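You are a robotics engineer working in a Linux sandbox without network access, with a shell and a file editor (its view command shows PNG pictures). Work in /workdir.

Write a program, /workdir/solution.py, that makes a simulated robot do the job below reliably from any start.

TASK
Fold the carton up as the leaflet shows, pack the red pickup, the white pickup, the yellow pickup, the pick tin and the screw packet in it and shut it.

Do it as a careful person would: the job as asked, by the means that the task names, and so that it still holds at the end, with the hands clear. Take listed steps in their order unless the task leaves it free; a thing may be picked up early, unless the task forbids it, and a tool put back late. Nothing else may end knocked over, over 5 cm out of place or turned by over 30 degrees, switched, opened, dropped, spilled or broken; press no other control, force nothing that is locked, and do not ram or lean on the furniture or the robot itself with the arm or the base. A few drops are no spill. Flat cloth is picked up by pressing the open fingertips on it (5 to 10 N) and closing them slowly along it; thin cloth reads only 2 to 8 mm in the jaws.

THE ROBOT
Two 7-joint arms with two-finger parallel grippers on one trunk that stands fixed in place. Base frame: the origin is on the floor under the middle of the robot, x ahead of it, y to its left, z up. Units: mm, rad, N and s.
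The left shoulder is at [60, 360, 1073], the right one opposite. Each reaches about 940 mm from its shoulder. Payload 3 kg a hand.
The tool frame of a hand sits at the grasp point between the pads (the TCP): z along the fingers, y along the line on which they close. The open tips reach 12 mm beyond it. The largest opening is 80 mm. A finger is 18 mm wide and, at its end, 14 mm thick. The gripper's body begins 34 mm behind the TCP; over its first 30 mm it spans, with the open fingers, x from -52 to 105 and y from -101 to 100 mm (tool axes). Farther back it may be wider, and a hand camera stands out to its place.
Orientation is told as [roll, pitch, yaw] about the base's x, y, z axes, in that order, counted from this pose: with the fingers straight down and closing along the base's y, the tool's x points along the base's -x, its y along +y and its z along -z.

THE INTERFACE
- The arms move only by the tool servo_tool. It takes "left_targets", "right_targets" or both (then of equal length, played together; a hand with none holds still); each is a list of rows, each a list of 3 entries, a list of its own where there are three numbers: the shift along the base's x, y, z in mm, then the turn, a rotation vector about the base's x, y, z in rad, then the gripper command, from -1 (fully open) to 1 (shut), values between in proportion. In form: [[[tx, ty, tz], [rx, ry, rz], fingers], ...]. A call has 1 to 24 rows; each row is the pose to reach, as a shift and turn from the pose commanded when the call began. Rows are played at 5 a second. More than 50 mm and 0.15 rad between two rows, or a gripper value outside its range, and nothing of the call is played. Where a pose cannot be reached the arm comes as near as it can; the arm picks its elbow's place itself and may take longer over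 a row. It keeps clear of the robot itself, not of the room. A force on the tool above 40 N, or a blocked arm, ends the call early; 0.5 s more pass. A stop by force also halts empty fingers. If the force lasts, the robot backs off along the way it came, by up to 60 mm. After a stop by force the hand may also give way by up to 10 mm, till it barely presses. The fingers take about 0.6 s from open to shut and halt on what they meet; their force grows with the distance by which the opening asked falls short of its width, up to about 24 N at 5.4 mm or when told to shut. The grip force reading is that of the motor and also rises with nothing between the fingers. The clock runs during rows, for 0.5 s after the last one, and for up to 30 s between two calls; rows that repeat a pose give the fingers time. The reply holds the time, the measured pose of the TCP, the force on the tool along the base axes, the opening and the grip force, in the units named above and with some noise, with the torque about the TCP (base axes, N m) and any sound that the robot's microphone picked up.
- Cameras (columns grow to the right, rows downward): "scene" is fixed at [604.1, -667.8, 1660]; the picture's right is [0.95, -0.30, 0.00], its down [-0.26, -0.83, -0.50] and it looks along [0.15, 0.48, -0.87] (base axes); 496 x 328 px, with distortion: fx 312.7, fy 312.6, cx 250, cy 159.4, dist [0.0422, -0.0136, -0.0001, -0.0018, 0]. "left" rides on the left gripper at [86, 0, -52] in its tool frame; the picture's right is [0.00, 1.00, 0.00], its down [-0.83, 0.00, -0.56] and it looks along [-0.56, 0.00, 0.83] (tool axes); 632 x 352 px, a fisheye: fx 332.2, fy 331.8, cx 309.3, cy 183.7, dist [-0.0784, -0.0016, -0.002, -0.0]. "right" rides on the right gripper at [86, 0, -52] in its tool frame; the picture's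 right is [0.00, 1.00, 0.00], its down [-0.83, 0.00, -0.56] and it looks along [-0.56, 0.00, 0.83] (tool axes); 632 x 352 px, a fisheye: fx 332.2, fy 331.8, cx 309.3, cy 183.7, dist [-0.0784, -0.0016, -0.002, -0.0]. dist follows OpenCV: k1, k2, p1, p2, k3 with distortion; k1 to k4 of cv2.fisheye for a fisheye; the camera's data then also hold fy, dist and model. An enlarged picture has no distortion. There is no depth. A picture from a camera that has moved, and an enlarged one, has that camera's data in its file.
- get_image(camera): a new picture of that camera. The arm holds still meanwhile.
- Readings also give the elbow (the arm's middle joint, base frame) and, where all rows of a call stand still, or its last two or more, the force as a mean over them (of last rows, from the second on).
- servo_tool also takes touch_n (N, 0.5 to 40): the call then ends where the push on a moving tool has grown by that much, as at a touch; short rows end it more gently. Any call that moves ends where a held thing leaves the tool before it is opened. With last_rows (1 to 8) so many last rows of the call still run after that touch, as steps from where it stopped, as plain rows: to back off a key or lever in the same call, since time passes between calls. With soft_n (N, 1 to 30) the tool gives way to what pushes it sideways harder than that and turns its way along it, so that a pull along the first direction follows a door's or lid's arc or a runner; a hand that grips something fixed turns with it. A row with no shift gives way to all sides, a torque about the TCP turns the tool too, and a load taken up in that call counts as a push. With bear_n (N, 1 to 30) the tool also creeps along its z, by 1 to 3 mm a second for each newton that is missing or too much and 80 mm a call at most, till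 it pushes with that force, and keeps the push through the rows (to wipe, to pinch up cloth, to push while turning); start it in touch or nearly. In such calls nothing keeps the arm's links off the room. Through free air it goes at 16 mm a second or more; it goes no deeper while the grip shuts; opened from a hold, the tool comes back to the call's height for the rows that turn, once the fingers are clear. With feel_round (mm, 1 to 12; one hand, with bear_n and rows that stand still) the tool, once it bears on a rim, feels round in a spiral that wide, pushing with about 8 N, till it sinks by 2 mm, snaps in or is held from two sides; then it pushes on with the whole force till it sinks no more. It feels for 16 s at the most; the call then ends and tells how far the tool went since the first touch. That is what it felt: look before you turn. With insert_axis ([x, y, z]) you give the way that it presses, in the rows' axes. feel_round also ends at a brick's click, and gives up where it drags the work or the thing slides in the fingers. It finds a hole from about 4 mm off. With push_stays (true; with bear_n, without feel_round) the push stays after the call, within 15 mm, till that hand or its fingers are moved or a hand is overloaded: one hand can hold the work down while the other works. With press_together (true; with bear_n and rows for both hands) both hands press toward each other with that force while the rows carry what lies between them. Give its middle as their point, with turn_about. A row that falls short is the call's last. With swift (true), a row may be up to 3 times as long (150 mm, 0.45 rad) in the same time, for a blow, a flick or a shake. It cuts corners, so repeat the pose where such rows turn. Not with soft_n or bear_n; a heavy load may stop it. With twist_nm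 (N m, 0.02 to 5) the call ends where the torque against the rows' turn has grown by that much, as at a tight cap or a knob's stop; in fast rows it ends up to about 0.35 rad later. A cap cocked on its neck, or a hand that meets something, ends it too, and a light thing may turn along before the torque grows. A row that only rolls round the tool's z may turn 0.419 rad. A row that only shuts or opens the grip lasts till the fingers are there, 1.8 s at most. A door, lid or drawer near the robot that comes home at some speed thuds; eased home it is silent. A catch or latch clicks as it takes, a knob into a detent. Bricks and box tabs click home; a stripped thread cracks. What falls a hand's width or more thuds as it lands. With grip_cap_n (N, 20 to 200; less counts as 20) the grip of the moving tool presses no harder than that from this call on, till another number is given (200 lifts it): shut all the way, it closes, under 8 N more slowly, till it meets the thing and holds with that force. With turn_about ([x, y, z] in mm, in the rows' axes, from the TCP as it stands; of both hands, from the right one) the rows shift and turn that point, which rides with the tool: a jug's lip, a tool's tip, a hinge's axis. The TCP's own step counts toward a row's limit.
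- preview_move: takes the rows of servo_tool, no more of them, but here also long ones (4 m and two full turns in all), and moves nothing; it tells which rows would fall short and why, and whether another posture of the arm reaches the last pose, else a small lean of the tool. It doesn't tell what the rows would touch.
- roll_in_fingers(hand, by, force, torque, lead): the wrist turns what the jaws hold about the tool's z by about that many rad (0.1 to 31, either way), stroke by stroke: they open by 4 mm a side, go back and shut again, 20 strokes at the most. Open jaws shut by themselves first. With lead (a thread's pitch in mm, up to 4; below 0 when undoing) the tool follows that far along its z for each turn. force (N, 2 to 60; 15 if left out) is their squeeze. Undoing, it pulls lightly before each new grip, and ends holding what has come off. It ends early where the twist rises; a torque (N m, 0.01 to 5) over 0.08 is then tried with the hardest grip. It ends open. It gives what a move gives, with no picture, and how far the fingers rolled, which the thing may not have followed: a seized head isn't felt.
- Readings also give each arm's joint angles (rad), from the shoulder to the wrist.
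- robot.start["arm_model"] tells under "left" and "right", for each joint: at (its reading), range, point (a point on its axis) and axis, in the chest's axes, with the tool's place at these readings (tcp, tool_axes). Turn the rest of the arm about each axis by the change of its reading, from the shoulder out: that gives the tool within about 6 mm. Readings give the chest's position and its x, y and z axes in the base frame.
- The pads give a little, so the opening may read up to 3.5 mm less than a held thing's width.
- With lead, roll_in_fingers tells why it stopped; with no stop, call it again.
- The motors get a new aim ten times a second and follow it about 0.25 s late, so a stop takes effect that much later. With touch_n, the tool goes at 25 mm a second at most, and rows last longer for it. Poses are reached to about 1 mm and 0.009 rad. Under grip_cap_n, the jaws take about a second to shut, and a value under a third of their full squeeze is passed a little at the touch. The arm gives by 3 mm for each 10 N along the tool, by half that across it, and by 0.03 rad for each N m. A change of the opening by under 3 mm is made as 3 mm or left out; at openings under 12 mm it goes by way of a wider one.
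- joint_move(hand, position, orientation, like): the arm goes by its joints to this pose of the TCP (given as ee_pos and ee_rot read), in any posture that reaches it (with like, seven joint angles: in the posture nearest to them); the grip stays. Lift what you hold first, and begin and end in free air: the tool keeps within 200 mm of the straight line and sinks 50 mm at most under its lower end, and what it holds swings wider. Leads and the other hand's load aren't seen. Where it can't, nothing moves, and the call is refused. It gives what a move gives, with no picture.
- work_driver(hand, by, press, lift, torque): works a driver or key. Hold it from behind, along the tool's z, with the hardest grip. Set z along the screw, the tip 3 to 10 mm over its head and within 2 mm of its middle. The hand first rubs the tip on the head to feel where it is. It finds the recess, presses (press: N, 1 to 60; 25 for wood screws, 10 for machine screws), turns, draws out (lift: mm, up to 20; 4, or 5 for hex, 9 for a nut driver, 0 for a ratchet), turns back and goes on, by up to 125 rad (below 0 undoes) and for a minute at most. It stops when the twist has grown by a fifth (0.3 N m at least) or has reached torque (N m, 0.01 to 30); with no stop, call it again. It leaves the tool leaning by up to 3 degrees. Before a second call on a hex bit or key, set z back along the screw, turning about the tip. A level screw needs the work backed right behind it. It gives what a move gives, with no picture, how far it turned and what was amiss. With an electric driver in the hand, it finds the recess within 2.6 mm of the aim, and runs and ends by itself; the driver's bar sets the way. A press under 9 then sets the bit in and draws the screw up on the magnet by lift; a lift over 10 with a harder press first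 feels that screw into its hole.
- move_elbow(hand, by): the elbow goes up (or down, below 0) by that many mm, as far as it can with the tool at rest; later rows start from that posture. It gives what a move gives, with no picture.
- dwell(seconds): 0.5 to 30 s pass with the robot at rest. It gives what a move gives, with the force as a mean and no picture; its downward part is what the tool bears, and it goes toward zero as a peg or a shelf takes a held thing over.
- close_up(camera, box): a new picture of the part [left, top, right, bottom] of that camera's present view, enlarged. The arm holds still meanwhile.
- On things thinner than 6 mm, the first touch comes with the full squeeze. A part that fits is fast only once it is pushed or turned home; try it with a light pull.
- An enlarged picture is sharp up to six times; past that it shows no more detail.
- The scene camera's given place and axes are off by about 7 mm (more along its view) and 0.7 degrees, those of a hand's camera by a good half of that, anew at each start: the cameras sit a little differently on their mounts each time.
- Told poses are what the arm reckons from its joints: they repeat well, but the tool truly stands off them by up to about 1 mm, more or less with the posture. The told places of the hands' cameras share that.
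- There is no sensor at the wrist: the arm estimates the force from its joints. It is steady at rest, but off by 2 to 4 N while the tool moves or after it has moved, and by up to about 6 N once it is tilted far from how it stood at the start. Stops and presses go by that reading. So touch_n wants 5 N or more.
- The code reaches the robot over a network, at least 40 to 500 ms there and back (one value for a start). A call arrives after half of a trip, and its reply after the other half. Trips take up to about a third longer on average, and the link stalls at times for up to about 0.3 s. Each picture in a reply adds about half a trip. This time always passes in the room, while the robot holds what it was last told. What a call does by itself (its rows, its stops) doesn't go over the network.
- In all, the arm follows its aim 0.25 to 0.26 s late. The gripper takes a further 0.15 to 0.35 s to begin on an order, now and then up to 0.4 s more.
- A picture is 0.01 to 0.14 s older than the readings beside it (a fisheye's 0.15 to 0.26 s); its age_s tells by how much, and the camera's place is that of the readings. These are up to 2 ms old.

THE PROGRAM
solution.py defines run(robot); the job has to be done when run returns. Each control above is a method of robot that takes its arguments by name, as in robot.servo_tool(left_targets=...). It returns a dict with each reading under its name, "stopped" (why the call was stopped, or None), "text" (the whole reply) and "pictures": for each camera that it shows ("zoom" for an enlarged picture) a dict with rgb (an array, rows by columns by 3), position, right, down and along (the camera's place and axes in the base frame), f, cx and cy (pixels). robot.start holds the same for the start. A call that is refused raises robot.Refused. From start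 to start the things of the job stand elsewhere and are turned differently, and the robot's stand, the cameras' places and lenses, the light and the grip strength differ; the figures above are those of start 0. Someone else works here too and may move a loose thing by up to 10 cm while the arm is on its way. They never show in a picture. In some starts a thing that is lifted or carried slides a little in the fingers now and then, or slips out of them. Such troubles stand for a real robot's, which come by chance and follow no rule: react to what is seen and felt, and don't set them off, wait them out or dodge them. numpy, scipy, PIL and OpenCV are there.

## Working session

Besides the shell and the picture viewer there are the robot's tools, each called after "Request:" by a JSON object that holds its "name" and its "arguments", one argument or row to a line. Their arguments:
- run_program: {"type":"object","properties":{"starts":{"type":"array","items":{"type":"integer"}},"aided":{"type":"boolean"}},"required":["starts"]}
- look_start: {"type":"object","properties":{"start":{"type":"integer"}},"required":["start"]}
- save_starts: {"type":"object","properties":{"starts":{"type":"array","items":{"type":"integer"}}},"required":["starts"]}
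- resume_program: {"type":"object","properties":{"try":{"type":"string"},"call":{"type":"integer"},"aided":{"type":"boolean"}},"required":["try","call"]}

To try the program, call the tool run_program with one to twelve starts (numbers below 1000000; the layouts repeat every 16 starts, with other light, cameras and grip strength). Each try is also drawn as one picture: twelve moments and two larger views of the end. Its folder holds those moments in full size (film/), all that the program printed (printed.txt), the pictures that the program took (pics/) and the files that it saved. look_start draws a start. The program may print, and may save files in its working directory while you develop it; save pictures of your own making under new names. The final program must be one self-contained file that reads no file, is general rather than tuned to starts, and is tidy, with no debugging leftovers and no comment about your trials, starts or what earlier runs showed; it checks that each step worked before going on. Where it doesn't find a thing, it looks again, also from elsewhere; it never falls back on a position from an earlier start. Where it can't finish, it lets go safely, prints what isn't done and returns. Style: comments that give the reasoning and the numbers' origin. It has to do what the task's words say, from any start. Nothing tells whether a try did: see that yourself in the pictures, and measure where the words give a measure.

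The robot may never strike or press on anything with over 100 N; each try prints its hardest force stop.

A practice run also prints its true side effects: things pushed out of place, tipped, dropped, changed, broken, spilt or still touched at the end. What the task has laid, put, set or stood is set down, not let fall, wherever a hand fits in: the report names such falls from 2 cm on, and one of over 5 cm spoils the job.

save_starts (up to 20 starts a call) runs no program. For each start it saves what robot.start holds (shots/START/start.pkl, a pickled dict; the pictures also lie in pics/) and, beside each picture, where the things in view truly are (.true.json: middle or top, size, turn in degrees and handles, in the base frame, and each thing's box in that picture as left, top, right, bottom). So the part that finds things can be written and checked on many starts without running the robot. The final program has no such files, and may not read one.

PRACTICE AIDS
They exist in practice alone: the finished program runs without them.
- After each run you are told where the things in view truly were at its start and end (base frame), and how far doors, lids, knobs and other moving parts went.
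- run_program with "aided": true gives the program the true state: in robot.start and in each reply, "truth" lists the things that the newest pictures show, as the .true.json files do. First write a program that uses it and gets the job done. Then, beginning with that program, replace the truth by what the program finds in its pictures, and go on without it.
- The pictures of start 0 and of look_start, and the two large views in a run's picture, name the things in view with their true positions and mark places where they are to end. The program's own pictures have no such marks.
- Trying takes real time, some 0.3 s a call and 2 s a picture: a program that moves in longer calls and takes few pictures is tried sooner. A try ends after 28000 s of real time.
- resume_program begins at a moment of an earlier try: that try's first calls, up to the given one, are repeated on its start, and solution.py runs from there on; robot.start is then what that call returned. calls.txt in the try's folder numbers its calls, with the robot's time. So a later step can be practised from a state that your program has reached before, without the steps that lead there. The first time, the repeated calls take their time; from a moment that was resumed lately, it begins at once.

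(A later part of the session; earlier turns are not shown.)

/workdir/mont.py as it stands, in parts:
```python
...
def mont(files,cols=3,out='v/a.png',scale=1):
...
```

Request:
{"name": "run_program", "arguments": {
  "starts": [34,35,36,37,42,44,45,46]
}}

```text
start 34: the program ran to its end; ended at 1182 s after 567 calls; force stops 0; side effects: none; picture: runs/095_start34/film.png
truly, at the start (base frame, mm): carton middle [692.0, -174.0, 741.0], turned -158.0 degrees; red pickup middle [610.0, 201.0, 758.0], turned 90.0 degrees; carton inside top [692.0, -175.0, 743.0], turned -158.0 degrees; white pickup middle [668.0, 205.0, 758.0], turned 81.0 degrees; yellow pickup middle [727.0, 209.0, 758.0], turned 88.0 degrees; pick tin middle [797.0, 158.0, 757.0], turned 96.0 degrees; screw packet middle [803.0, 238.0, 757.0], turned 80.0 degrees; carton right side middle [589.0, -215.0, 741.0], turned to 0.0 degrees (shut 90.0, open 0.0); carton front wall middle [650.0, -71.0, 741.0], turned to -0.0 degrees (shut 90.0, open 0.0); carton right front ear middle [546.0, -111.0, 741.0], turned to -0.0 degrees (shut 90.0, open 0.0); carton wall top middle [639.0, -45.0, 741.0], turned to -0.0 degrees (shut 90.0, open 0.0); carton back wall middle [733.0, -277.0, 741.0], turned to -0.0 degrees (shut 90.0, open 0.0); carton right back ear middle [630.0, -318.0, 741.0], turned to 0.0 degrees (shut 90.0, open 0.0); carton inner wall middle [629.0, -19.0, 741.0], turned to -0.0 degrees (shut 90.0, open 0.0); carton left side middle [795.0, -132.0, 741.0], turned to 0.0 degrees (shut 90.0, open 0.0); carton left front ear middle [752.0, -28.0, 741.0], turned to -0.0 degrees (shut 90.0, open 0.0)
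truly, at the end (base frame, mm): carton middle [628.0, -128.0, 741.0], turned 180.0 degrees; red pickup middle [584.0, -100.0, 752.0], turned 89.0 degrees; carton inside top [628.0, -129.0, 743.0], turned 180.0 degrees; white pickup middle [623.0, -106.0, 752.0], turned 90.0 degrees; yellow pickup middle [663.0, -100.0, 752.0], turned 89.0 degrees; pick tin middle [654.0, -175.0, 751.0], turned 136.0 degrees; screw packet middle [588.0, -172.0, 751.0], turned 90.0 degrees; packing board middle [715.0, 204.0, 744.0], turned 86.0 degrees; carton wall top middle [628.0, -44.0, 791.0], turned to 89.2 degrees (shut 90.0, open 0.0); carton right front ear middle [570.0, -44.0, 766.0], turned to 89.6 degrees (shut 90.0, open 0.0); carton front wall middle [628.0, -41.0, 766.0], turned to 89.4 degrees (shut 90.0, open 0.0); carton inner wall middle [628.0, -48.0, 766.0], turned to 89.9 degrees (shut 90.0, open 0.0); grey t-shirt middle [715.0, 456.0, 781.0], its own corners (two of the hem, then the upper outer ends) [[579.0, 500.0, 742.0], [715.0, 474.0, 741.0], [629.0, 379.0, 743.0], [645.0, 534.0, 741.0]], the middle of its top edge [854.0, 447.0, 749.0], 13% lying open; carton right side middle [541.0, -127.0, 766.0], turned to 89.4 degrees (shut 90.0, open 0.0); carton right lid wing middle [548.0, -131.0, 770.0], turned to 97.5 degrees (shut 90.0, open 0.0); carton lid middle [627.0, -135.0, 789.0], turned to 93.3 degrees (shut 90.0, open 0.0)
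truly, parts that move: carton right side turns from 90 (shut) to 0 (open) degrees: 0 at the start, 0 to 137.6 on the way, 89.4 at the end; carton front wall turns from 90 (shut) to 0 (open) degrees: -0 at the start, -0.7 to 93.7 on the way, 89.4 at the end; carton right front ear turns from 90 (shut) to 0 (open) degrees: -0 at the start, -3.6 to 126.3 on the way, 89.6 at the end; carton wall top turns from 90 (shut) to 0 (open) degrees: -0 at the start, -0.5 to 98.6 on the way, 89.2 at the end; carton back wall turns from 90 (shut) to 0 (open) degrees: -0 at the start, -2.1 to 90.7 on the way, 87.5 at the end; carton right back ear turns from 90 (shut) to 0 (open) degrees: 0 at the start, -3.7 to 164 on the way, 89.6 at the end; carton inner wall turns from 90 (shut) to 0 (open) degrees: -0 at the start, -0 to 109.4 on the way, 89.9 at the end; carton left side turns from 90 (shut) to 0 (open) degrees: 0 at the start, -0.1 to 144.4 on the way, 91 at the end
Trouble with packing the white pickup: it slipped out of the fingers.
Trouble with packing the white pickup: it slipped out of the fingers.
The carton is folded, packed and shut.

start 35: the program ran to its end; ended at 1100 s after 472 calls; force stops 12, the hardest at 45 N; side effects: none; picture: runs/095_start35/film.png
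truly, at the start (base frame, mm): carton middle [742.0, -175.0, 741.0], turned 173.0 degrees; red pickup middle [619.0, 231.0, 758.0], turned 77.0 degrees; carton inside top [742.0, -176.0, 743.0], turned 173.0 degrees; white pickup middle [677.0, 221.0, 758.0], turned 68.0 degrees; yellow pickup middle [734.0, 211.0, 758.0], turned 75.0 degrees; pick tin middle [791.0, 145.0, 757.0], turned 83.0 degrees; screw packet middle [815.0, 222.0, 757.0], turned 67.0 degrees; carton right side middle [632.0, -160.0, 741.0], turned to 0.0 degrees (shut 90.0, open 0.0); carton right back ear middle [618.0, -270.0, 741.0], turned to 0.0 degrees (shut 90.0, open 0.0); grey t-shirt middle [715.0, 456.0, 781.0], its own corners (two of the hem, then the upper outer ends) [[579.0, 500.0, 742.0], [715.0, 474.0, 741.0], [629.0, 379.0, 743.0], [645.0, 535.0, 741.0]], the middle of its top edge [854.0, 447.0, 749.0], 13% lying open; carton right front ear middle [646.0, -49.0, 741.0], turned to -0.0 degrees (shut 90.0, open 0.0); carton right lid wing middle [614.0, -380.0, 741.0], turned to 0.0 degrees (shut 90.0, open 0.0); carton back wall middle [728.0, -285.0, 741.0], turned to -0.0 degrees (shut 90.0, open 0.0); carton lid middle [715.0, -390.0, 741.0], turned to 0.0 degrees (shut 90.0, open 0.0); carton front wall middle [756.0, -64.0, 741.0], turned to -0.0 degrees (shut 90.0, open 0.0); carton wall top middle [760.0, -36.0, 741.0], turned to -0.0 degrees (shut 90.0, open 0.0)
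truly, at the end (base frame, mm): carton middle [591.0, -293.0, 741.0], turned -175.0 degrees; red pickup middle [619.0, 231.0, 758.0], turned 77.0 degrees; carton inside top [591.0, -294.0, 743.0], turned -175.0 degrees; white pickup middle [677.0, 221.0, 758.0], turned 68.0 degrees; yellow pickup middle [734.0, 211.0, 758.0], turned 75.0 degrees; pick tin middle [791.0, 145.0, 757.0], turned 83.0 degrees; screw packet middle [815.0, 222.0, 757.0], turned 67.0 degrees; carton right lid wing middle [508.0, -521.0, 741.0], turned to -0.0 degrees (shut 90.0, open 0.0); carton lid middle [609.0, -509.0, 741.0], turned to 0.0 degrees (shut 90.0, open 0.0); carton lid flap middle [617.0, -610.0, 742.0], turned to 0.4 degrees (shut 90.0, open 0.0); carton right back ear middle [534.0, -391.0, 770.0], turned to 68.6 degrees (shut 90.0, open 0.0); carton back wall middle [600.0, -403.0, 741.0], turned to 0.0 degrees (shut 90.0, open 0.0); packing board middle [722.0, 209.0, 744.0], turned 73.0 degrees; carton left back ear middle [662.0, -378.0, 769.0], turned to 73.8 degrees (shut 90.0, open 0.0); carton left lid wing middle [710.0, -504.0, 742.0], turned to 0.4 degrees (shut 90.0, open 0.0); carton right side middle [501.0, -300.0, 766.0], turned to 81.0 degrees (shut 90.0, open 0.0)
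truly, parts that move: carton right side turns from 90 (shut) to 0 (open) degrees: 0 at the start, 0 to 140.9 on the way, 81 at the end; carton right back ear turns from 90 (shut) to 0 (open) degrees: 0 at the start, -8.5 to 115.7 on the way, 68.6 at the end; carton right front ear turns from 90 (shut) to 0 (open) degrees: -0 at the start, -8.4 to 164.1 on the way, 97 at the end; carton right lid wing turns from 90 (shut) to 0 (open) degrees: 0 at the start, 0 to 0 on the way, -0 at the end; carton back wall turns from 90 (shut) to 0 (open) degrees: -0 at the start, -0.6 to 1.3 on the way, 0 at the end; carton lid turns from 90 (shut) to 0 (open) degrees: 0 at the start, -0.2 to 2.4 on the way, 0 at the end; carton front wall turns from 90 (shut) to 0 (open) degrees: -0 at the start, -1.2 to 94.4 on the way, 51.4 at the end; carton wall top turns from 90 (shut) to 0 (open) degrees: -0 at the start, -0.7 to 112.1 on the way, 59.7 at the end
ow 3 (left hand): the force on the tool passed its limit at 43 N (the readings are from after the stop); the commanded pose is now the measured one.
Trouble with rolling the front wall over: stopped in row 3 (left hand): the force on the tool passed its limit at 42 N (the readings are from after the stop); the commanded pose is now the measured one.
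Trouble with rolling the front wall over: stopped in row 3 (left hand): the force on the tool passed its limit at 43 N (the readings are from after the stop); the commanded pose is now the measured one.
Trouble with rolling the front wall over: stopped in row 3 (left hand): the force on the tool passed its limit at 43 N (the readings are from after the stop); the commanded pose is now the measured one.
Taking a step again after trouble with rolling the front wall over (stopped in row 3 (left hand): the force on the tool passed its limit at 43 N (the readings are from after the stop); the commanded pose is now the measured one).
Trouble with rolling the front wall over: stopped in row 3 (left hand): the force on the tool passed its limit at 43 N (the readings are from after the stop); the commanded pose is now the measured one.
Trouble with rolling the front wall over: stopped in row 3 (left hand): the force on the tool passed its limit at 42 N (the readings are from after the stop); the commanded pose is now the measured one.
Trouble with rolling the front wall over: stopped in row 3 (left hand): the force on the tool passed its limit at 45 N (the readings are from after the stop); the commanded pose is now the measured one.
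Trouble with rolling the front wall over: stopped in row 3 (left hand): the force on the tool passed its limit at 43 N (the readings are from after the stop); the commanded pose is now the measured one.
Trouble with rolling the front wall over: stopped in row 3 (left hand): the force on the tool passed its limit at 43 N (the readings are from after the stop); the commanded pose is now the measured one.
Trouble with rolling the front wall over: stopped in row 3 (left hand): the force on the tool passed its limit at 44 N (the readings are from after the stop); the commanded pose is now the measured one.
Gave up: rolling the front wall over (stopped in row 3 (left hand): the force on the tool passed its limit at 44 N (the readings are from after the stop); the commanded pose is now the measured one). Not done: the front wall; the back wall; the lid's wings and flap; packing; shutting the lid.

start 36: the program ran to its end; ended at 1015 s after 470 calls; force stops 12, the hardest at 46 N; side effects: none; picture: runs/095_start36/film.png
truly, at the start (base frame, mm): carton middle [731.0, -166.0, 741.0], turned -164.0 degrees; red pickup middle [822.0, 235.0, 758.0], turned -70.0 degrees; carton inside top [732.0, -167.0, 743.0], turned -164.0 degrees; white pickup middle [768.0, 212.0, 758.0], turned -79.0 degrees; yellow pickup middle [714.0, 188.0, 758.0], turned -72.0 degrees; pick tin middle [630.0, 213.0, 757.0], turned -64.0 degrees; screw packet middle [652.0, 136.0, 757.0], turned -80.0 degrees; grey t-shirt middle [715.0, 456.0, 781.0], its own corners (two of the hem, then the upper outer ends) [[579.0, 500.0, 742.0], [715.0, 474.0, 741.0], [629.0, 379.0, 743.0], [645.0, 535.0, 741.0]], the middle of its top edge [854.0, 447.0, 749.0], 13%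 lying open; packing board middle [723.0, 197.0, 744.0], turned -74.0 degrees; carton right side middle [625.0, -197.0, 741.0], turned to 0.0 degrees (shut 90.0, open 0.0); carton right front ear middle [593.0, -89.0, 741.0], turned to -0.0 degrees (shut 90.0, open 0.0); carton right back ear middle [656.0, -303.0, 741.0], turned to 0.0 degrees (shut 90.0, open 0.0); carton front wall middle [700.0, -59.0, 741.0], turned to -0.0 degrees (shut 90.0, open 0.0); carton wall top middle [692.0, -32.0, 741.0], turned to -0.0 degrees (shut 90.0, open 0.0); carton inner wall middle [684.0, -6.0, 741.0], turned to 0.0 degrees (shut 90.0, open 0.0); carton back wall middle [763.0, -272.0, 741.0], turned to -0.0 degrees (shut 90.0, open 0.0)
truly, at the end (base frame, mm): carton middle [589.0, -248.0, 741.0], turned -178.0 degrees; red pickup middle [822.0, 235.0, 758.0], turned -70.0 degrees; carton inside top [590.0, -250.0, 743.0], turned -178.0 degrees; white pickup middle [768.0, 212.0, 758.0], turned -79.0 degrees; yellow pickup middle [714.0, 188.0, 758.0], turned -72.0 degrees; pick tin middle [630.0, 213.0, 757.0], turned -64.0 degrees; screw packet middle [652.0, 136.0, 757.0], turned -80.0 degrees; carton lid flap middle [601.0, -567.0, 742.0], turned to 0.3 degrees (shut 90.0, open 0.0); carton right lid wing middle [497.0, -473.0, 741.0], turned to -0.0 degrees (shut 90.0, open 0.0); carton lid middle [598.0, -466.0, 741.0], turned to 0.0 degrees (shut 90.0, open 0.0); carton right back ear middle [528.0, -344.0, 770.0], turned to 67.6 degrees (shut 90.0, open 0.0); packing board middle [723.0, 197.0, 744.0], turned -74.0 degrees; carton left lid wing middle [699.0, -465.0, 742.0], turned to 0.3 degrees (shut 90.0, open 0.0); carton back wall middle [594.0, -360.0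, 741.0], turned to 0.0 degrees (shut 90.0, open 0.0); carton left back ear middle [657.0, -338.0, 769.0], turned to 72.1 degrees (shut 90.0, open 0.0); carton right side middle [499.0, -252.0, 766.0], turned to 81.2 degrees (shut 90.0, open 0.0)
truly, parts that move: carton right side turns from 90 (shut) to 0 (open) degrees: 0 at the start, 0 to 141.4 on the way, 81.2 at the end; carton right front ear turns from 90 (shut) to 0 (open) degrees: -0 at the start, -9.3 to 153.6 on the way, 89.3 at the end; carton right back ear turns from 90 (shut) to 0 (open) degrees: 0 at the start, -9.4 to 104.1 on the way, 67.6 at the end; carton front wall turns from 90 (shut) to 0 (open) degrees: -0 at the start, -0.8 to 94.6 on the way, 51.5 at the end; carton wall top turns from 90 (shut) to 0 (open) degrees: -0 at the start, -0.6 to 110.5 on the way, 59 at the end; carton inner wall turns from 90 (shut) to 0 (open) degrees: 0 at the start, 0 to 17.2 on the way, 5.8 at the end; carton back wall turns from 90 (shut) to 0 (open) degrees: -0 at the start, -1.2 to 1.1 on the way, 0 at the end; carton left back ear turns from 90 (shut) to 0 (open) degrees: 0 at the start, -16.9 to 118.7 on the way, 72.1 at the end
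ow 3 (left hand): the force on the tool passed its limit at 45 N (the readings are from after the stop); the commanded pose is now the measured one.
Trouble with rolling the front wall over: stopped in row 4 (left hand): the force on the tool passed its limit at 40 N (the readings are from after the stop); the commanded pose is now the measured one.
Trouble with rolling the front wall over: stopped in row 3 (left hand): the force on the tool passed its limit at 42 N (the readings are from after the stop); the commanded pose is now the measured one.
Trouble with rolling the front wall over: stopped in row 3 (left hand): the force on the tool passed its limit at 44 N (the readings are from after the stop); the commanded pose is now the measured one.
Taking a step again after trouble with rolling the front wall over (stopped in row 3 (left hand): the force on the tool passed its limit at 44 N (the readings are from after the stop); the commanded pose is now the measured one).
Trouble with rolling the front wall over: stopped in row 3 (left hand): the force on the tool passed its limit at 41 N (the readings are from after the stop); the commanded pose is now the measured one.
Trouble with rolling the front wall over: stopped in row 3 (left hand): the force on the tool passed its limit at 44 N (the readings are from after the stop); the commanded pose is now the measured one.
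Trouble with rolling the front wall over: stopped in row 2 (left hand): the force on the tool passed its limit at 43 N (the readings are from after the stop); the commanded pose is now the measured one.
Trouble with rolling the front wall over: stopped in row 3 (left hand): the force on the tool passed its limit at 43 N (the readings are from after the stop); the commanded pose is now the measured one.
Trouble with rolling the front wall over: stopped in row 2 (left hand): the force on the tool passed its limit at 46 N (the readings are from after the stop); the commanded pose is now the measured one.
Trouble with rolling the front wall over: stopped in row 3 (left hand): the force on the tool passed its limit at 46 N (the readings are from after the stop); the commanded pose is now the measured one.
Gave up: rolling the front wall over (stopped in row 3 (left hand): the force on the tool passed its limit at 46 N (the readings are from after the stop); the commanded pose is now the measured one). Not done: the front wall; the back wall; the lid's wings and flap; packing; shutting the lid.

start 37: the program ran to its end; ended at 1034 s after 511 calls; force stops 0; side effects: none; picture: runs/095_start37/film.png
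truly, at the start (base frame, mm): carton middle [711.0, -220.0, 741.0], turned 172.0 degrees; red pickup middle [826.0, 85.0, 758.0], turned -105.0 degrees; carton inside top [711.0, -221.0, 743.0], turned 172.0 degrees; white pickup middle [769.0, 97.0, 758.0], turned -114.0 degrees; yellow pickup middle [711.0, 108.0, 758.0], turned -107.0 degrees; pick tin middle [656.0, 176.0, 757.0], turned -99.0 degrees; screw packet middle [630.0, 100.0, 757.0], turned -115.0 degrees; carton right back ear middle [585.0, -314.0, 741.0], turned to 0.0 degrees (shut 90.0, open 0.0); carton right side middle [601.0, -204.0, 741.0], turned to 0.0 degrees (shut 90.0, open 0.0); carton right lid wing middle [580.0, -424.0, 741.0], turned to 0.0 degrees (shut 90.0, open 0.0); carton right front ear middle [617.0, -93.0, 741.0], turned to -0.0 degrees (shut 90.0, open 0.0); carton back wall middle [695.0, -330.0, 741.0], turned to -0.0 degrees (shut 90.0, open 0.0); grey t-shirt middle [715.0, 356.0, 781.0], its own corners (two of the hem, then the upper outer ends) [[579.0, 400.0, 742.0], [715.0, 374.0, 741.0], [629.0, 279.0, 743.0], [645.0, 434.0, 741.0]], the middle of its top edge [854.0, 347.0, 749.0], 13% lying open; carton lid middle [680.0, -435.0, 741.0], turned to 0.0 degrees (shut 90.0, open 0.0); carton front wall middle [727.0, -110.0, 741.0], turned to -0.0 degrees (shut 90.0, open 0.0); carton wall top middle [731.0, -82.0, 741.0], turned to -0.0 degrees (shut 90.0, open 0.0)
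truly, at the end (base frame, mm): carton middle [626.0, -130.0, 741.0], turned -180.0 degrees; red pickup middle [584.0, -102.0, 752.0], turned -90.0 degrees; carton inside top [626.0, -131.0, 743.0], turned -180.0 degrees; white pickup middle [624.0, -97.0, 752.0], turned -90.0 degrees; yellow pickup middle [664.0, -101.0, 752.0], turned -90.0 degrees; pick tin middle [654.0, -176.0, 751.0], turned -58.0 degrees; screw packet middle [586.0, -172.0, 751.0], turned -89.0 degrees; grey t-shirt middle [715.0, 356.0, 781.0], its own corners (two of the hem, then the upper outer ends) [[579.0, 400.0, 742.0], [715.0, 374.0, 741.0], [629.0, 279.0, 743.0], [645.0, 434.0, 741.0]], the middle of its top edge [854.0, 347.0, 749.0], 13% lying open; carton wall top middle [625.0, -46.0, 791.0], turned to 89.7 degrees (shut 90.0, open 0.0); packing board middle [724.0, 110.0, 744.0], turned -109.0 degrees; carton front wall middle [625.0, -43.0, 766.0], turned to 89.4 degrees (shut 90.0, open 0.0); carton inner wall middle [625.0, -50.0, 766.0], turned to 89.5 degrees (shut 90.0, open 0.0); carton right side middle [540.0, -130.0, 766.0], turned to 90.7 degrees (shut 90.0, open 0.0); carton right lid wing middle [546.0, -135.0, 769.0], turned to 97.0 degrees (shut 90.0, open 0.0); carton lid middle [626.0, -137.0, 788.0], turned to 93.9 degrees (shut 90.0, open 0.0); carton right back ear middle [568.0, -214.0, 766.0], turned to 89.5 degrees (shut 90.0, open 0.0)
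truly, parts that move: carton right back ear turns from 90 (shut) to 0 (open) degrees: 0 at the start, -7.5 to 163 on the way, 89.5 at the end; carton right side turns from 90 (shut) to 0 (open) degrees: 0 at the start, 0 to 140.4 on the way, 90.7 at the end; carton right lid wing turns from 90 (shut) to 0 (open) degrees: 0 at the start, 0 to 170.2 on the way, 97 at the end; carton right front ear turns from 90 (shut) to 0 (open) degrees: -0 at the start, -7.4 to 128.6 on the way, 89.6 at the end; carton back wall turns from 90 (shut) to 0 (open) degrees: -0 at the start, -0.6 to 90.6 on the way, 87.5 at the end; carton lid turns from 90 (shut) to 0 (open) degrees: 0 at the start, -3 to 93.9 on the way, 93.9 at the end; carton front wall turns from 90 (shut) to 0 (open) degrees: -0 at the start, -0.1 to 93.8 on the way, 89.4 at the end; carton wall top turns from 90 (shut) to 0 (open) degrees: -0 at the start, -0.6 to 98.6 on the way, 89.7 at the end
The carton is folded, packed and shut.

start 42: the program ran to its end; ended at 1126 s after 537 calls; force stops 0; side effects: none; picture: runs/095_start42/film.png
truly, at the start (base frame, mm): carton middle [724.0, -227.0, 741.0], turned 170.0 degrees; red pickup middle [694.0, 89.0, 758.0], turned 105.0 degrees; carton inside top [724.0, -229.0, 743.0], turned 170.0 degrees; white pickup middle [749.0, 108.0, 758.0], turned 96.0 degrees; yellow pickup middle [805.0, 126.0, 758.0], turned 103.0 degrees; pick tin middle [886.0, 95.0, 757.0], turned 111.0 degrees; screw packet middle [871.0, 173.0, 757.0], turned 95.0 degrees; grey t-shirt middle [715.0, 356.0, 781.0], its own corners (two of the hem, then the upper outer ends) [[579.0, 400.0, 742.0], [715.0, 374.0, 741.0], [629.0, 279.0, 743.0], [645.0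, 434.0, 741.0]], the middle of its top edge [854.0, 347.0, 749.0], 13% lying open; carton right side middle [615.0, -207.0, 741.0], turned to 0.0 degrees (shut 90.0, open 0.0); carton right back ear middle [595.0, -316.0, 741.0], turned to 0.0 degrees (shut 90.0, open 0.0); packing board middle [795.0, 118.0, 744.0], turned 101.0 degrees; carton back wall middle [704.0, -337.0, 741.0], turned to -0.0 degrees (shut 90.0, open 0.0); carton right front ear middle [635.0, -97.0, 741.0], turned to -0.0 degrees (shut 90.0, open 0.0); carton front wall middle [744.0, -118.0, 741.0], turned to -0.0 degrees (shut 90.0, open 0.0); carton right lid wing middle [584.0, -426.0, 741.0], turned to 0.0 degrees (shut 90.0, open 0.0); carton wall top middle [749.0, -91.0, 741.0], turned to -0.0 degrees (shut 90.0, open 0.0)
truly, at the end (base frame, mm): carton middle [628.0, -130.0, 741.0], turned 180.0 degrees; red pickup middle [583.0, -101.0, 752.0], turned 89.0 degrees; carton inside top [628.0, -132.0, 743.0], turned 180.0 degrees; white pickup middle [623.0, -97.0, 752.0], turned 89.0 degrees; yellow pickup middle [663.0, -102.0, 752.0], turned 89.0 degrees; pick tin middle [654.0, -173.0, 751.0], turned 151.0 degrees; screw packet middle [586.0, -172.0, 751.0], turned 90.0 degrees; grey t-shirt middle [715.0, 356.0, 781.0], its own corners (two of the hem, then the upper outer ends) [[579.0, 400.0, 742.0], [715.0, 374.0, 741.0], [629.0, 279.0, 743.0], [645.0, 434.0, 741.0]], the middle of its top edge [854.0, 347.0, 749.0], 13% lying open; carton wall top middle [629.0, -47.0, 790.0], turned to 90.6 degrees (shut 90.0, open 0.0); carton front wall middle [629.0, -43.0, 766.0], turned to 89.4 degrees (shut 90.0, open 0.0); carton inner wall middle [629.0, -50.0, 766.0], turned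 to 88.6 degrees (shut 90.0, open 0.0); carton lid flap middle [629.0, -55.0, 768.0], turned to 86.5 degrees (shut 90.0, open 0.0); packing board middle [795.0, 119.0, 744.0], turned 101.0 degrees; carton right side middle [541.0, -129.0, 766.0], turned to 89.5 degrees (shut 90.0, open 0.0); carton right lid wing middle [548.0, -134.0, 771.0], turned to 97.3 degrees (shut 90.0, open 0.0); carton lid middle [628.0, -137.0, 789.0], turned to 93.2 degrees (shut 90.0, open 0.0)
truly, parts that move: carton right side turns from 90 (shut) to 0 (open) degrees: 0 at the start, 0 to 141.5 on the way, 89.5 at the end; carton right back ear turns from 90 (shut) to 0 (open) degrees: 0 at the start, -9.4 to 161.4 on the way, 89.4 at the end; carton back wall turns from 90 (shut) to 0 (open) degrees: -0 at the start, -0.3 to 90.6 on the way, 87.5 at the end; carton right front ear turns from 90 (shut) to 0 (open) degrees: -0 at the start, -9.3 to 129.6 on the way, 89.6 at the end; carton front wall turns from 90 (shut) to 0 (open) degrees: -0 at the start, -0.4 to 93.8 on the way, 89.4 at the end; carton right lid wing turns from 90 (shut) to 0 (open) degrees: 0 at the start, -1.1 to 170.3 on the way, 97.3 at the end; carton wall top turns from 90 (shut) to 0 (open) degrees: -0 at the start, -0.6 to 98.6 on the way, 90.6 at the end; carton left side turns from 90 (shut) to 0 (open) degrees: 0 at the start, -0.1 to 143.7 on the way, 90.3 at the end
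The carton is folded, packed and shut.

start 44: the program ran to its end; ended at 1025 s after 519 calls; force stops 0; side effects: none; picture: runs/095_start44/film.png
truly, at the start (base frame, mm): carton middle [715.0, -216.0, 741.0], turned -178.0 degrees; red pickup middle [678.0, 94.0, 758.0], turned 94.0 degrees; carton inside top [715.0, -218.0, 743.0], turned -178.0 degrees; white pickup middle [736.0, 102.0, 758.0], turned 85.0 degrees; yellow pickup middle [794.0, 109.0, 758.0], turned 92.0 degrees; pick tin middle [868.0, 63.0, 757.0], turned 100.0 degrees; screw packet middle [868.0, 143.0, 757.0], turned 84.0 degrees; carton right back ear middle [608.0, -330.0, 741.0], turned to 0.0 degrees (shut 90.0, open 0.0); grey t-shirt middle [715.0, 356.0, 781.0], its own corners (two of the hem, then the upper outer ends) [[579.0, 400.0, 742.0], [715.0, 374.0, 741.0], [629.0, 279.0, 743.0], [645.0, 434.0, 741.0]], the middle of its top edge [854.0, 347.0, 749.0], 13% lying open; carton right side middle [604.0, -219.0, 741.0], turned to 0.0 degrees (shut 90.0, open 0.0); packing board middle [783.0, 103.0, 744.0], turned 90.0 degrees; carton right lid wing middle [621.0, -440.0, 741.0], turned to 0.0 degrees (shut 90.0, open 0.0); carton back wall middle [719.0, -327.0, 741.0], turned to -0.0 degrees (shut 90.0, open 0.0); carton right front ear middle [601.0, -107.0, 741.0], turned to -0.0 degrees (shut 90.0, open 0.0); carton inner wall middle [710.0, -50.0, 741.0], turned to -0.0 degrees (shut 90.0, open 0.0); carton lid middle [722.0, -433.0, 741.0], turned to 0.0 degrees (shut 90.0, open 0.0)
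truly, at the end (base frame, mm): carton middle [628.0, -120.0, 741.0], turned 180.0 degrees; red pickup middle [585.0, -102.0, 752.0], turned 91.0 degrees; carton inside top [628.0, -122.0, 743.0], turned 180.0 degrees; white pickup middle [625.0, -99.0, 752.0], turned 90.0 degrees; yellow pickup middle [665.0, -101.0, 752.0], turned 90.0 degrees; pick tin middle [655.0, -176.0, 751.0], turned 142.0 degrees; screw packet middle [589.0, -173.0, 751.0], turned 88.0 degrees; carton wall top middle [628.0, -37.0, 791.0], turned to 84.3 degrees (shut 90.0, open 0.0); grey t-shirt middle [715.0, 356.0, 781.0], its own corners (two of the hem, then the upper outer ends) [[579.0, 400.0, 742.0], [715.0, 374.0, 741.0], [629.0, 279.0, 743.0], [645.0, 434.0, 741.0]], the middle of its top edge [854.0, 347.0, 749.0], 13% lying open; carton front wall middle [628.0, -33.0, 766.0], turned to 89.4 degrees (shut 90.0, open 0.0); carton inner wall middle [628.0, -40.0, 767.0], turned to 94.8 degrees (shut 90.0, open 0.0); packing board middle [763.0, 107.0, 744.0], turned 91.0 degrees; carton right side middle [541.0, -120.0, 766.0], turned to 89.4 degrees (shut 90.0, open 0.0); carton right lid wing middle [548.0, -124.0, 770.0], turned to 97.0 degrees (shut 90.0, open 0.0); carton lid middle [628.0, -127.0, 789.0], turned to 93.6 degrees (shut 90.0, open 0.0); carton right back ear middle [568.0, -203.0, 766.0], turned to 89.4 degrees (shut 90.0, open 0.0)
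truly, parts that move: carton right back ear turns from 90 (shut) to 0 (open) degrees: 0 at the start, -7.8 to 162.8 on the way, 89.4 at the end; carton right side turns from 90 (shut) to 0 (open) degrees: 0 at the start, 0 to 140.5 on the way, 89.4 at the end; carton right lid wing turns from 90 (shut) to 0 (open) degrees: 0 at the start, 0 to 170.5 on the way, 97 at the end; carton back wall turns from 90 (shut) to 0 (open) degrees: -0 at the start, -0.3 to 90.6 on the way, 87.5 at the end; carton right front ear turns from 90 (shut) to 0 (open) degrees: -0 at the start, -7.6 to 126 on the way, 89.6 at the end; carton inner wall turns from 90 (shut) to 0 (open) degrees: -0 at the start, -0 to 109.6 on the way, 94.8 at the end; carton lid turns from 90 (shut) to 0 (open) degrees: 0 at the start, -3.3 to 93.6 on the way, 93.6 at the end; carton front wall turns from 90 (shut) to 0 (open) degrees: -0 at the start, -0.1 to 93.7 on the way, 89.4 at the end
The carton is folded, packed and shut.

start 45: the program ran to its end; ended at 1073 s after 532 calls; force stops 0; side effects: none; picture: runs/095_start45/film.png
truly, at the start (base frame, mm): carton middle [736.0, -212.0, 741.0], turned 170.0 degrees; red pickup middle [832.0, 117.0, 758.0], turned -81.0 degrees; carton inside top [736.0, -214.0, 743.0], turned 170.0 degrees; white pickup middle [774.0, 104.0, 758.0], turned -90.0 degrees; yellow pickup middle [717.0, 92.0, 758.0], turned -83.0 degrees; pick tin middle [640.0, 131.0, 757.0], turned -75.0 degrees; screw packet middle [646.0, 51.0, 757.0], turned -91.0 degrees; carton right back ear middle [608.0, -303.0, 741.0], turned to 0.0 degrees (shut 90.0, open 0.0); carton right side middle [627.0, -193.0, 741.0], turned to 0.0 degrees (shut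 90.0, open 0.0); carton right front ear middle [646.0, -83.0, 741.0], turned to -0.0 degrees (shut 90.0, open 0.0); carton right lid wing middle [599.0, -412.0, 741.0], turned to 0.0 degrees (shut 90.0, open 0.0); carton back wall middle [717.0, -322.0, 741.0], turned to -0.0 degrees (shut 90.0, open 0.0); carton lid middle [699.0, -427.0, 741.0], turned to 0.0 degrees (shut 90.0, open 0.0); packing board middle [728.0, 98.0, 744.0], turned -85.0 degrees; carton front wall middle [755.0, -103.0, 741.0], turned to -0.0 degrees (shut 90.0, open 0.0); grey t-shirt middle [715.0, 356.0, 781.0], its own corners (two of the hem, then the upper outer ends) [[579.0, 400.0, 742.0], [715.0, 374.0, 741.0], [629.0, 279.0, 743.0], [645.0, 435.0, 741.0]], the middle of its top edge [854.0, 347.0, 749.0], 13% lying open
truly, at the end (base frame, mm): carton middle [627.0, -128.0, 741.0], turned 180.0 degrees; red pickup middle [586.0, -102.0, 752.0], turned -90.0 degrees; carton inside top [627.0, -130.0, 743.0], turned 180.0 degrees; white pickup middle [626.0, -98.0, 752.0], turned -90.0 degrees; yellow pickup middle [668.0, -100.0, 752.0], turned -89.0 degrees; pick tin middle [657.0, -176.0, 751.0], turned -35.0 degrees; screw packet middle [587.0, -172.0, 751.0], turned -90.0 degrees; grey t-shirt middle [715.0, 356.0, 781.0], its own corners (two of the hem, then the upper outer ends) [[579.0, 400.0, 742.0], [715.0, 374.0, 741.0], [629.0, 279.0, 743.0], [645.0, 435.0, 741.0]], the middle of its top edge [854.0, 347.0, 749.0], 13% lying open; carton wall top middle [627.0, -45.0, 791.0], turned to 87.2 degrees (shut 90.0, open 0.0); packing board middle [728.0, 98.0, 744.0], turned -85.0 degrees; carton front wall middle [628.0, -42.0, 766.0], turned to 89.4 degrees (shut 90.0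, open 0.0); carton inner wall middle [627.0, -49.0, 767.0], turned to 92.0 degrees (shut 90.0, open 0.0); carton lid flap middle [627.0, -53.0, 769.0], turned to 86.5 degrees (shut 90.0, open 0.0); carton right side middle [541.0, -128.0, 766.0], turned to 90.6 degrees (shut 90.0, open 0.0); carton right lid wing middle [548.0, -132.0, 771.0], turned to 97.6 degrees (shut 90.0, open 0.0); carton lid middle [627.0, -135.0, 790.0], turned to 93.2 degrees (shut 90.0, open 0.0)
truly, parts that move: carton right back ear turns from 90 (shut) to 0 (open) degrees: 0 at the start, -9.7 to 164.4 on the way, 89.5 at the end; carton right side turns from 90 (shut) to 0 (open) degrees: 0 at the start, 0 to 141.6 on the way, 90.6 at the end; carton right front ear turns from 90 (shut) to 0 (open) degrees: -0 at the start, -9.6 to 126 on the way, 89.6 at the end; carton right lid wing turns from 90 (shut) to 0 (open) degrees: 0 at the start, 0 to 171.2 on the way, 97.6 at the end; carton back wall turns from 90 (shut) to 0 (open) degrees: -0 at the start, -0.4 to 90.7 on the way, 87.5 at the end; carton lid turns from 90 (shut) to 0 (open) degrees: 0 at the start, -3 to 93.2 on the way, 93.2 at the end; carton front wall turns from 90 (shut) to 0 (open) degrees: -0 at the start, -0.1 to 93.4 on the way, 89.4 at the end; carton left side turns from 90 (shut) to 0 (open) degrees: 0 at the start, -0.1 to 144 on the way, 91 at the end
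Trouble with standing the tray in its place: the front wall is not in the fingers.
The carton is folded, packed and shut.

start 46: the program ran to its end; ended at 1136 s after 491 calls; force stops 0; side effects: none; picture: runs/095_start46/film.png
truly, at the start (base frame, mm): carton middle [752.0, -220.0, 741.0], turned -179.0 degrees; red pickup middle [594.0, 105.0, 758.0], turned 90.0 degrees; carton inside top [752.0, -222.0, 743.0], turned -179.0 degrees; white pickup middle [653.0, 109.0, 758.0], turned 81.0 degrees; yellow pickup middle [711.0, 113.0, 758.0], turned 88.0 degrees; pick tin middle [782.0, 62.0, 757.0], turned 96.0 degrees; screw packet middle [787.0, 142.0, 757.0], turned 80.0 degrees; carton right side middle [641.0, -223.0, 741.0], turned to 0.0 degrees (shut 90.0, open 0.0); carton right back ear middle [644.0, -333.0, 741.0], turned to 0.0 degrees (shut 90.0, open 0.0); carton back wall middle [755.0, -331.0, 741.0], turned to -0.0 degrees (shut 90.0, open 0.0); carton right front ear middle [638.0, -110.0, 741.0], turned to -0.0 degrees (shut 90.0, open 0.0); carton right lid wing middle [657.0, -443.0, 741.0], turned to 0.0 degrees (shut 90.0, open 0.0); carton front wall middle [749.0, -109.0, 741.0], turned to -0.0 degrees (shut 90.0, open 0.0); carton lid middle [758.0, -437.0, 741.0], turned to 0.0 degrees (shut 90.0, open 0.0); carton wall top middle [749.0, -81.0, 741.0], turned to -0.0 degrees (shut 90.0, open 0.0); carton left side middle [863.0, -217.0, 741.0], turned to 0.0 degrees (shut 90.0, open 0.0)
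truly, at the end (base frame, mm): carton middle [627.0, -131.0, 741.0], turned 180.0 degrees; red pickup middle [582.0, -103.0, 752.0], turned 89.0 degrees; carton inside top [627.0, -132.0, 743.0], turned 180.0 degrees; white pickup middle [622.0, -100.0, 752.0], turned 90.0 degrees; yellow pickup middle [662.0, -104.0, 752.0], turned 89.0 degrees; pick tin middle [652.0, -177.0, 751.0], turned 136.0 degrees; screw packet middle [586.0, -174.0, 751.0], turned 90.0 degrees; packing board middle [700.0, 108.0, 744.0], turned 86.0 degrees; grey t-shirt middle [715.0, 356.0, 781.0], its own corners (two of the hem, then the upper outer ends) [[579.0, 400.0, 742.0], [715.0, 374.0, 741.0], [629.0, 279.0, 743.0], [645.0, 434.0, 741.0]], the middle of its top edge [854.0, 347.0, 749.0], 13% lying open; carton wall top middle [627.0, -47.0, 791.0], turned to 89.3 degrees (shut 90.0, open 0.0); carton right front ear middle [569.0, -47.0, 766.0], turned to 89.6 degrees (shut 90.0, open 0.0); carton front wall middle [627.0, -44.0, 766.0], turned to 89.4 degrees (shut 90.0, open 0.0); carton inner wall middle [627.0, -51.0, 766.0], turned to 89.8 degrees (shut 90.0, open 0.0); carton right side middle [540.0, -131.0, 766.0], turned to 89.4 degrees (shut 90.0, open 0.0); carton right lid wing middle [547.0, -135.0, 770.0], turned to 98.2 degrees (shut 90.0, open 0.0); carton lid middle [627.0, -138.0, 789.0], turned to 93.5 degrees (shut 90.0, open 0.0)
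truly, parts that move: carton right side turns from 90 (shut) to 0 (open) degrees: 0 at the start, 0 to 140.3 on the way, 89.4 at the end; carton right back ear turns from 90 (shut) to 0 (open) degrees: 0 at the start, -7.4 to 164.5 on the way, 89.5 at the end; carton back wall turns from 90 (shut) to 0 (open) degrees: -0 at the start, -1 to 90.7 on the way, 87.5 at the end; carton right front ear turns from 90 (shut) to 0 (open) degrees: -0 at the start, -7.2 to 128.4 on the way, 89.6 at the end; carton right lid wing turns from 90 (shut) to 0 (open) degrees: 0 at the start, 0 to 171.3 on the way, 98.2 at the end; carton front wall turns from 90 (shut) to 0 (open) degrees: -0 at the start, -1 to 93.4 on the way, 89.4 at the end; carton lid turns from 90 (shut) to 0 (open) degrees: 0 at the start, -3 to 93.5 on the way, 93.5 at the end; carton wall top turns from 90 (shut) to 0 (open) degrees: -0 at the start, -0.5 to 97 on the way, 89.3 at the end
The carton is folded, packed and shut.
```

```bash
cd /workdir; for s in 35 36; do head -4 runs/095_start$s/printed.txt | cut -c1-200; ls runs/095_start$s/pics | grep png | tr '\n' ' ' | sed 's/.png//g;s/_left/L/g;s/_right/R/g'; echo; done
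```

```text
Trouble with folding an ear in: stopped in row 21 (right hand): the force on the tool passed its limit at 40 N (the readings are from after the stop); the commanded pose is now the measured one.
Trouble with rolling the front wall over: stopped in row 3 (left hand): the force on the tool passed its limit at 40 N (the readings are from after the stop); the commanded pose is now the measured on
Trouble with rolling the front wall over: stopped in row 3 (left hand): the force on the tool passed its limit at 43 N (the readings are from after the stop); the commanded pose is now the measured on
Trouble with rolling the front wall over: stopped in row 3 (left hand): the force on the tool passed its limit at 42 N (the readings are from after the stop); the commanded pose is now the measured on
000L 000R 000_scene 005R 009R 013R 017R 026R 032R 040R 046L 050L 054L 061R 069R 077R 083R 092R 099L 106L 115L 119L 130L 139L 145L 153L 157L 165L 171R 180R 186R 194R 197R 205R 208R 219L 225L 233L 252L 257L 264L 277L 282L 288L 301L 307L 315L 322L 335L 340L 345L 358L 362L 367L 376L 381L 394L 399L 404L 417L 422L 430L 436L 448L 453L 459L 471L 476L 485L 490L 503L 508L 513L 526L 
Trouble with folding an ear in: stopped in row 21 (right hand): the force on the tool passed its limit at 40 N (the readings are from after the stop); the commanded pose is now the measured one.
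Trouble with rolling the front wall over: stopped in row 3 (left hand): the force on the tool passed its limit at 42 N (the readings are from after the stop); the commanded pose is now the measured on
Trouble with rolling the front wall over: stopped in row 3 (left hand): the force on the tool passed its limit at 45 N (the readings are from after the stop); the commanded pose is now the measured on
Trouble with rolling the front wall over: stopped in row 4 (left hand): the force on the tool passed its limit at 40 N (the readings are from after the stop); the commanded pose is now the measured on
000L 000R 000_scene 005R 009R 013R 016R 026R 032R 039R 046R 051L 055L 059L 066R 074R 081R 089R 098R 105L 112L 121L 124L 135L 141L 149L 152L 160L 167R 176R 181R 189R 192R 200R 203R 214L 221L 229L 248L 253L 259L 272L 278L 284L 294L 299L 308L 314L 329L 334L 339L 352L 356L 362L 367L 380L 385L 393L 399L 411L 416L 422L 435L 441L 449L 454L 467L 472L 477L 491L 496L 504L 509L 522L 
```

```bash
cd /workdir; python -c "
from mont import mont
p='runs/095_start35/pics/'
mont([p+f'{n}.png' for n in ('165_left','186_right','197_right','208_right','219_left','233_left','252_left','257_left')],cols=2)"
```

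```text
(no output)
```

View /workdir/v/a.png

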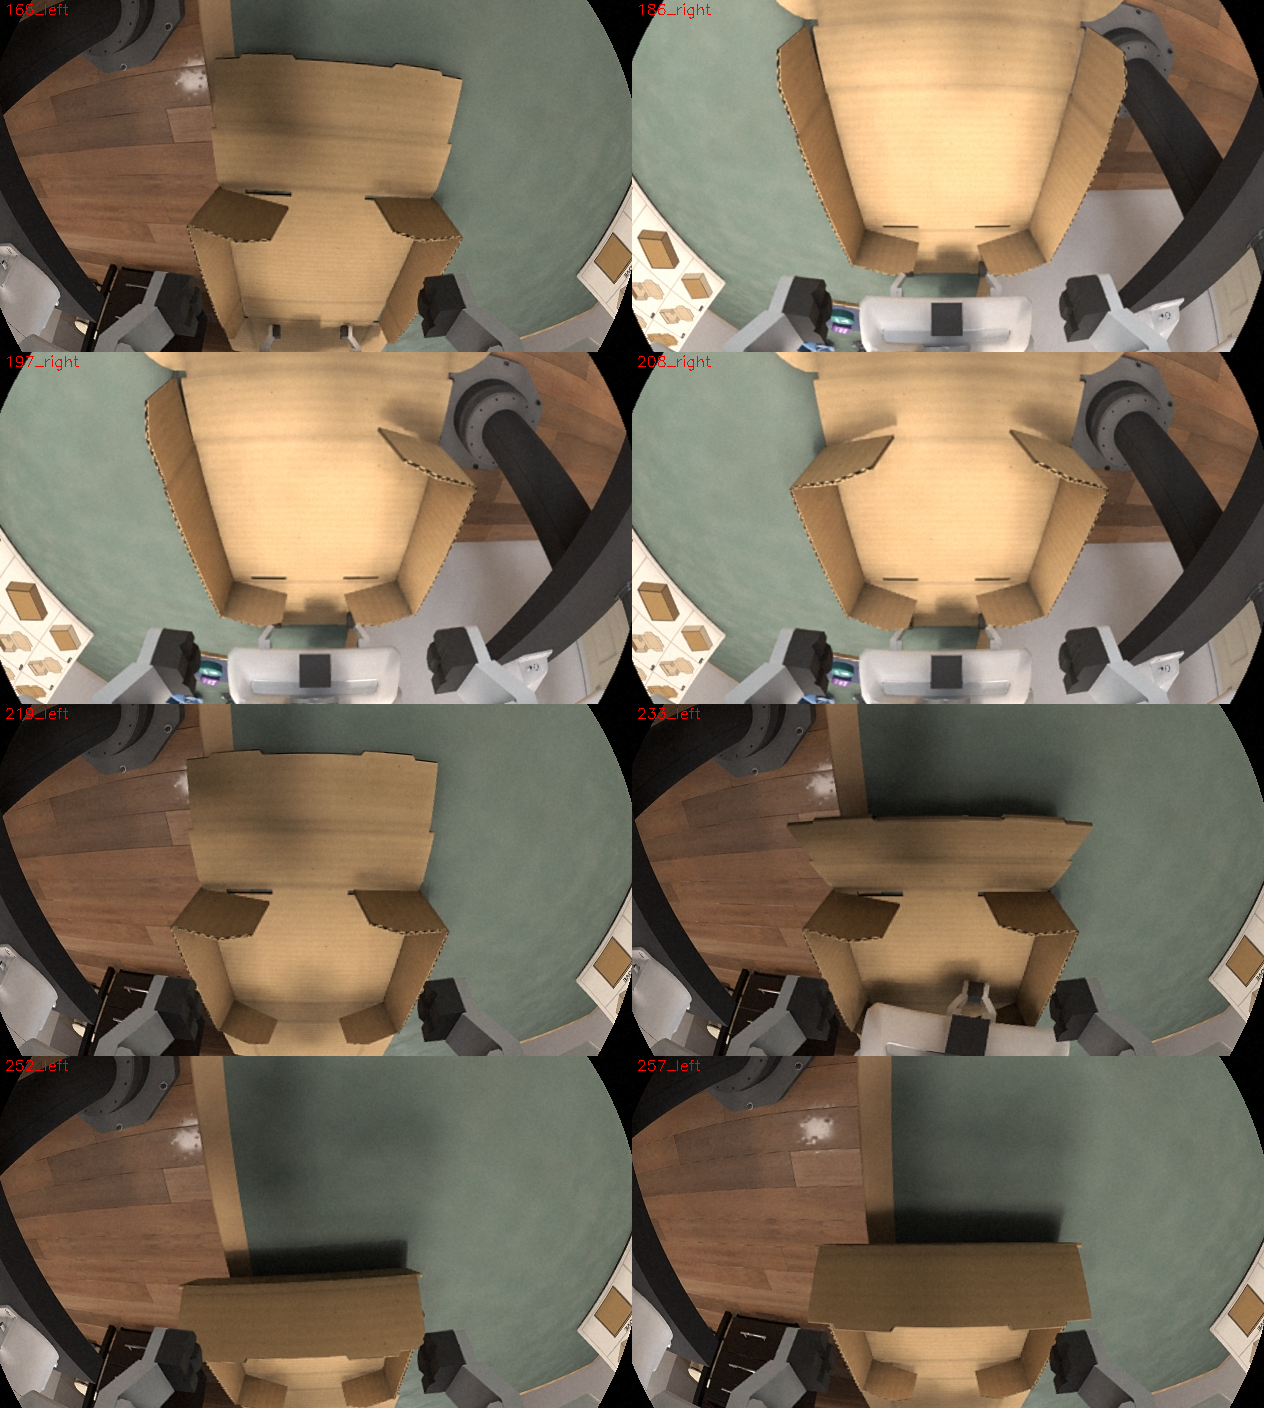

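```bash
cd /workdir; ./mk Try "survey lay_blank calibrate_left fold_sides fold_ears stand_sides end" "trace('fold_ear',2,'Sn Sf FEn FEf BEn BEf')"
```

```text
(no output)
```

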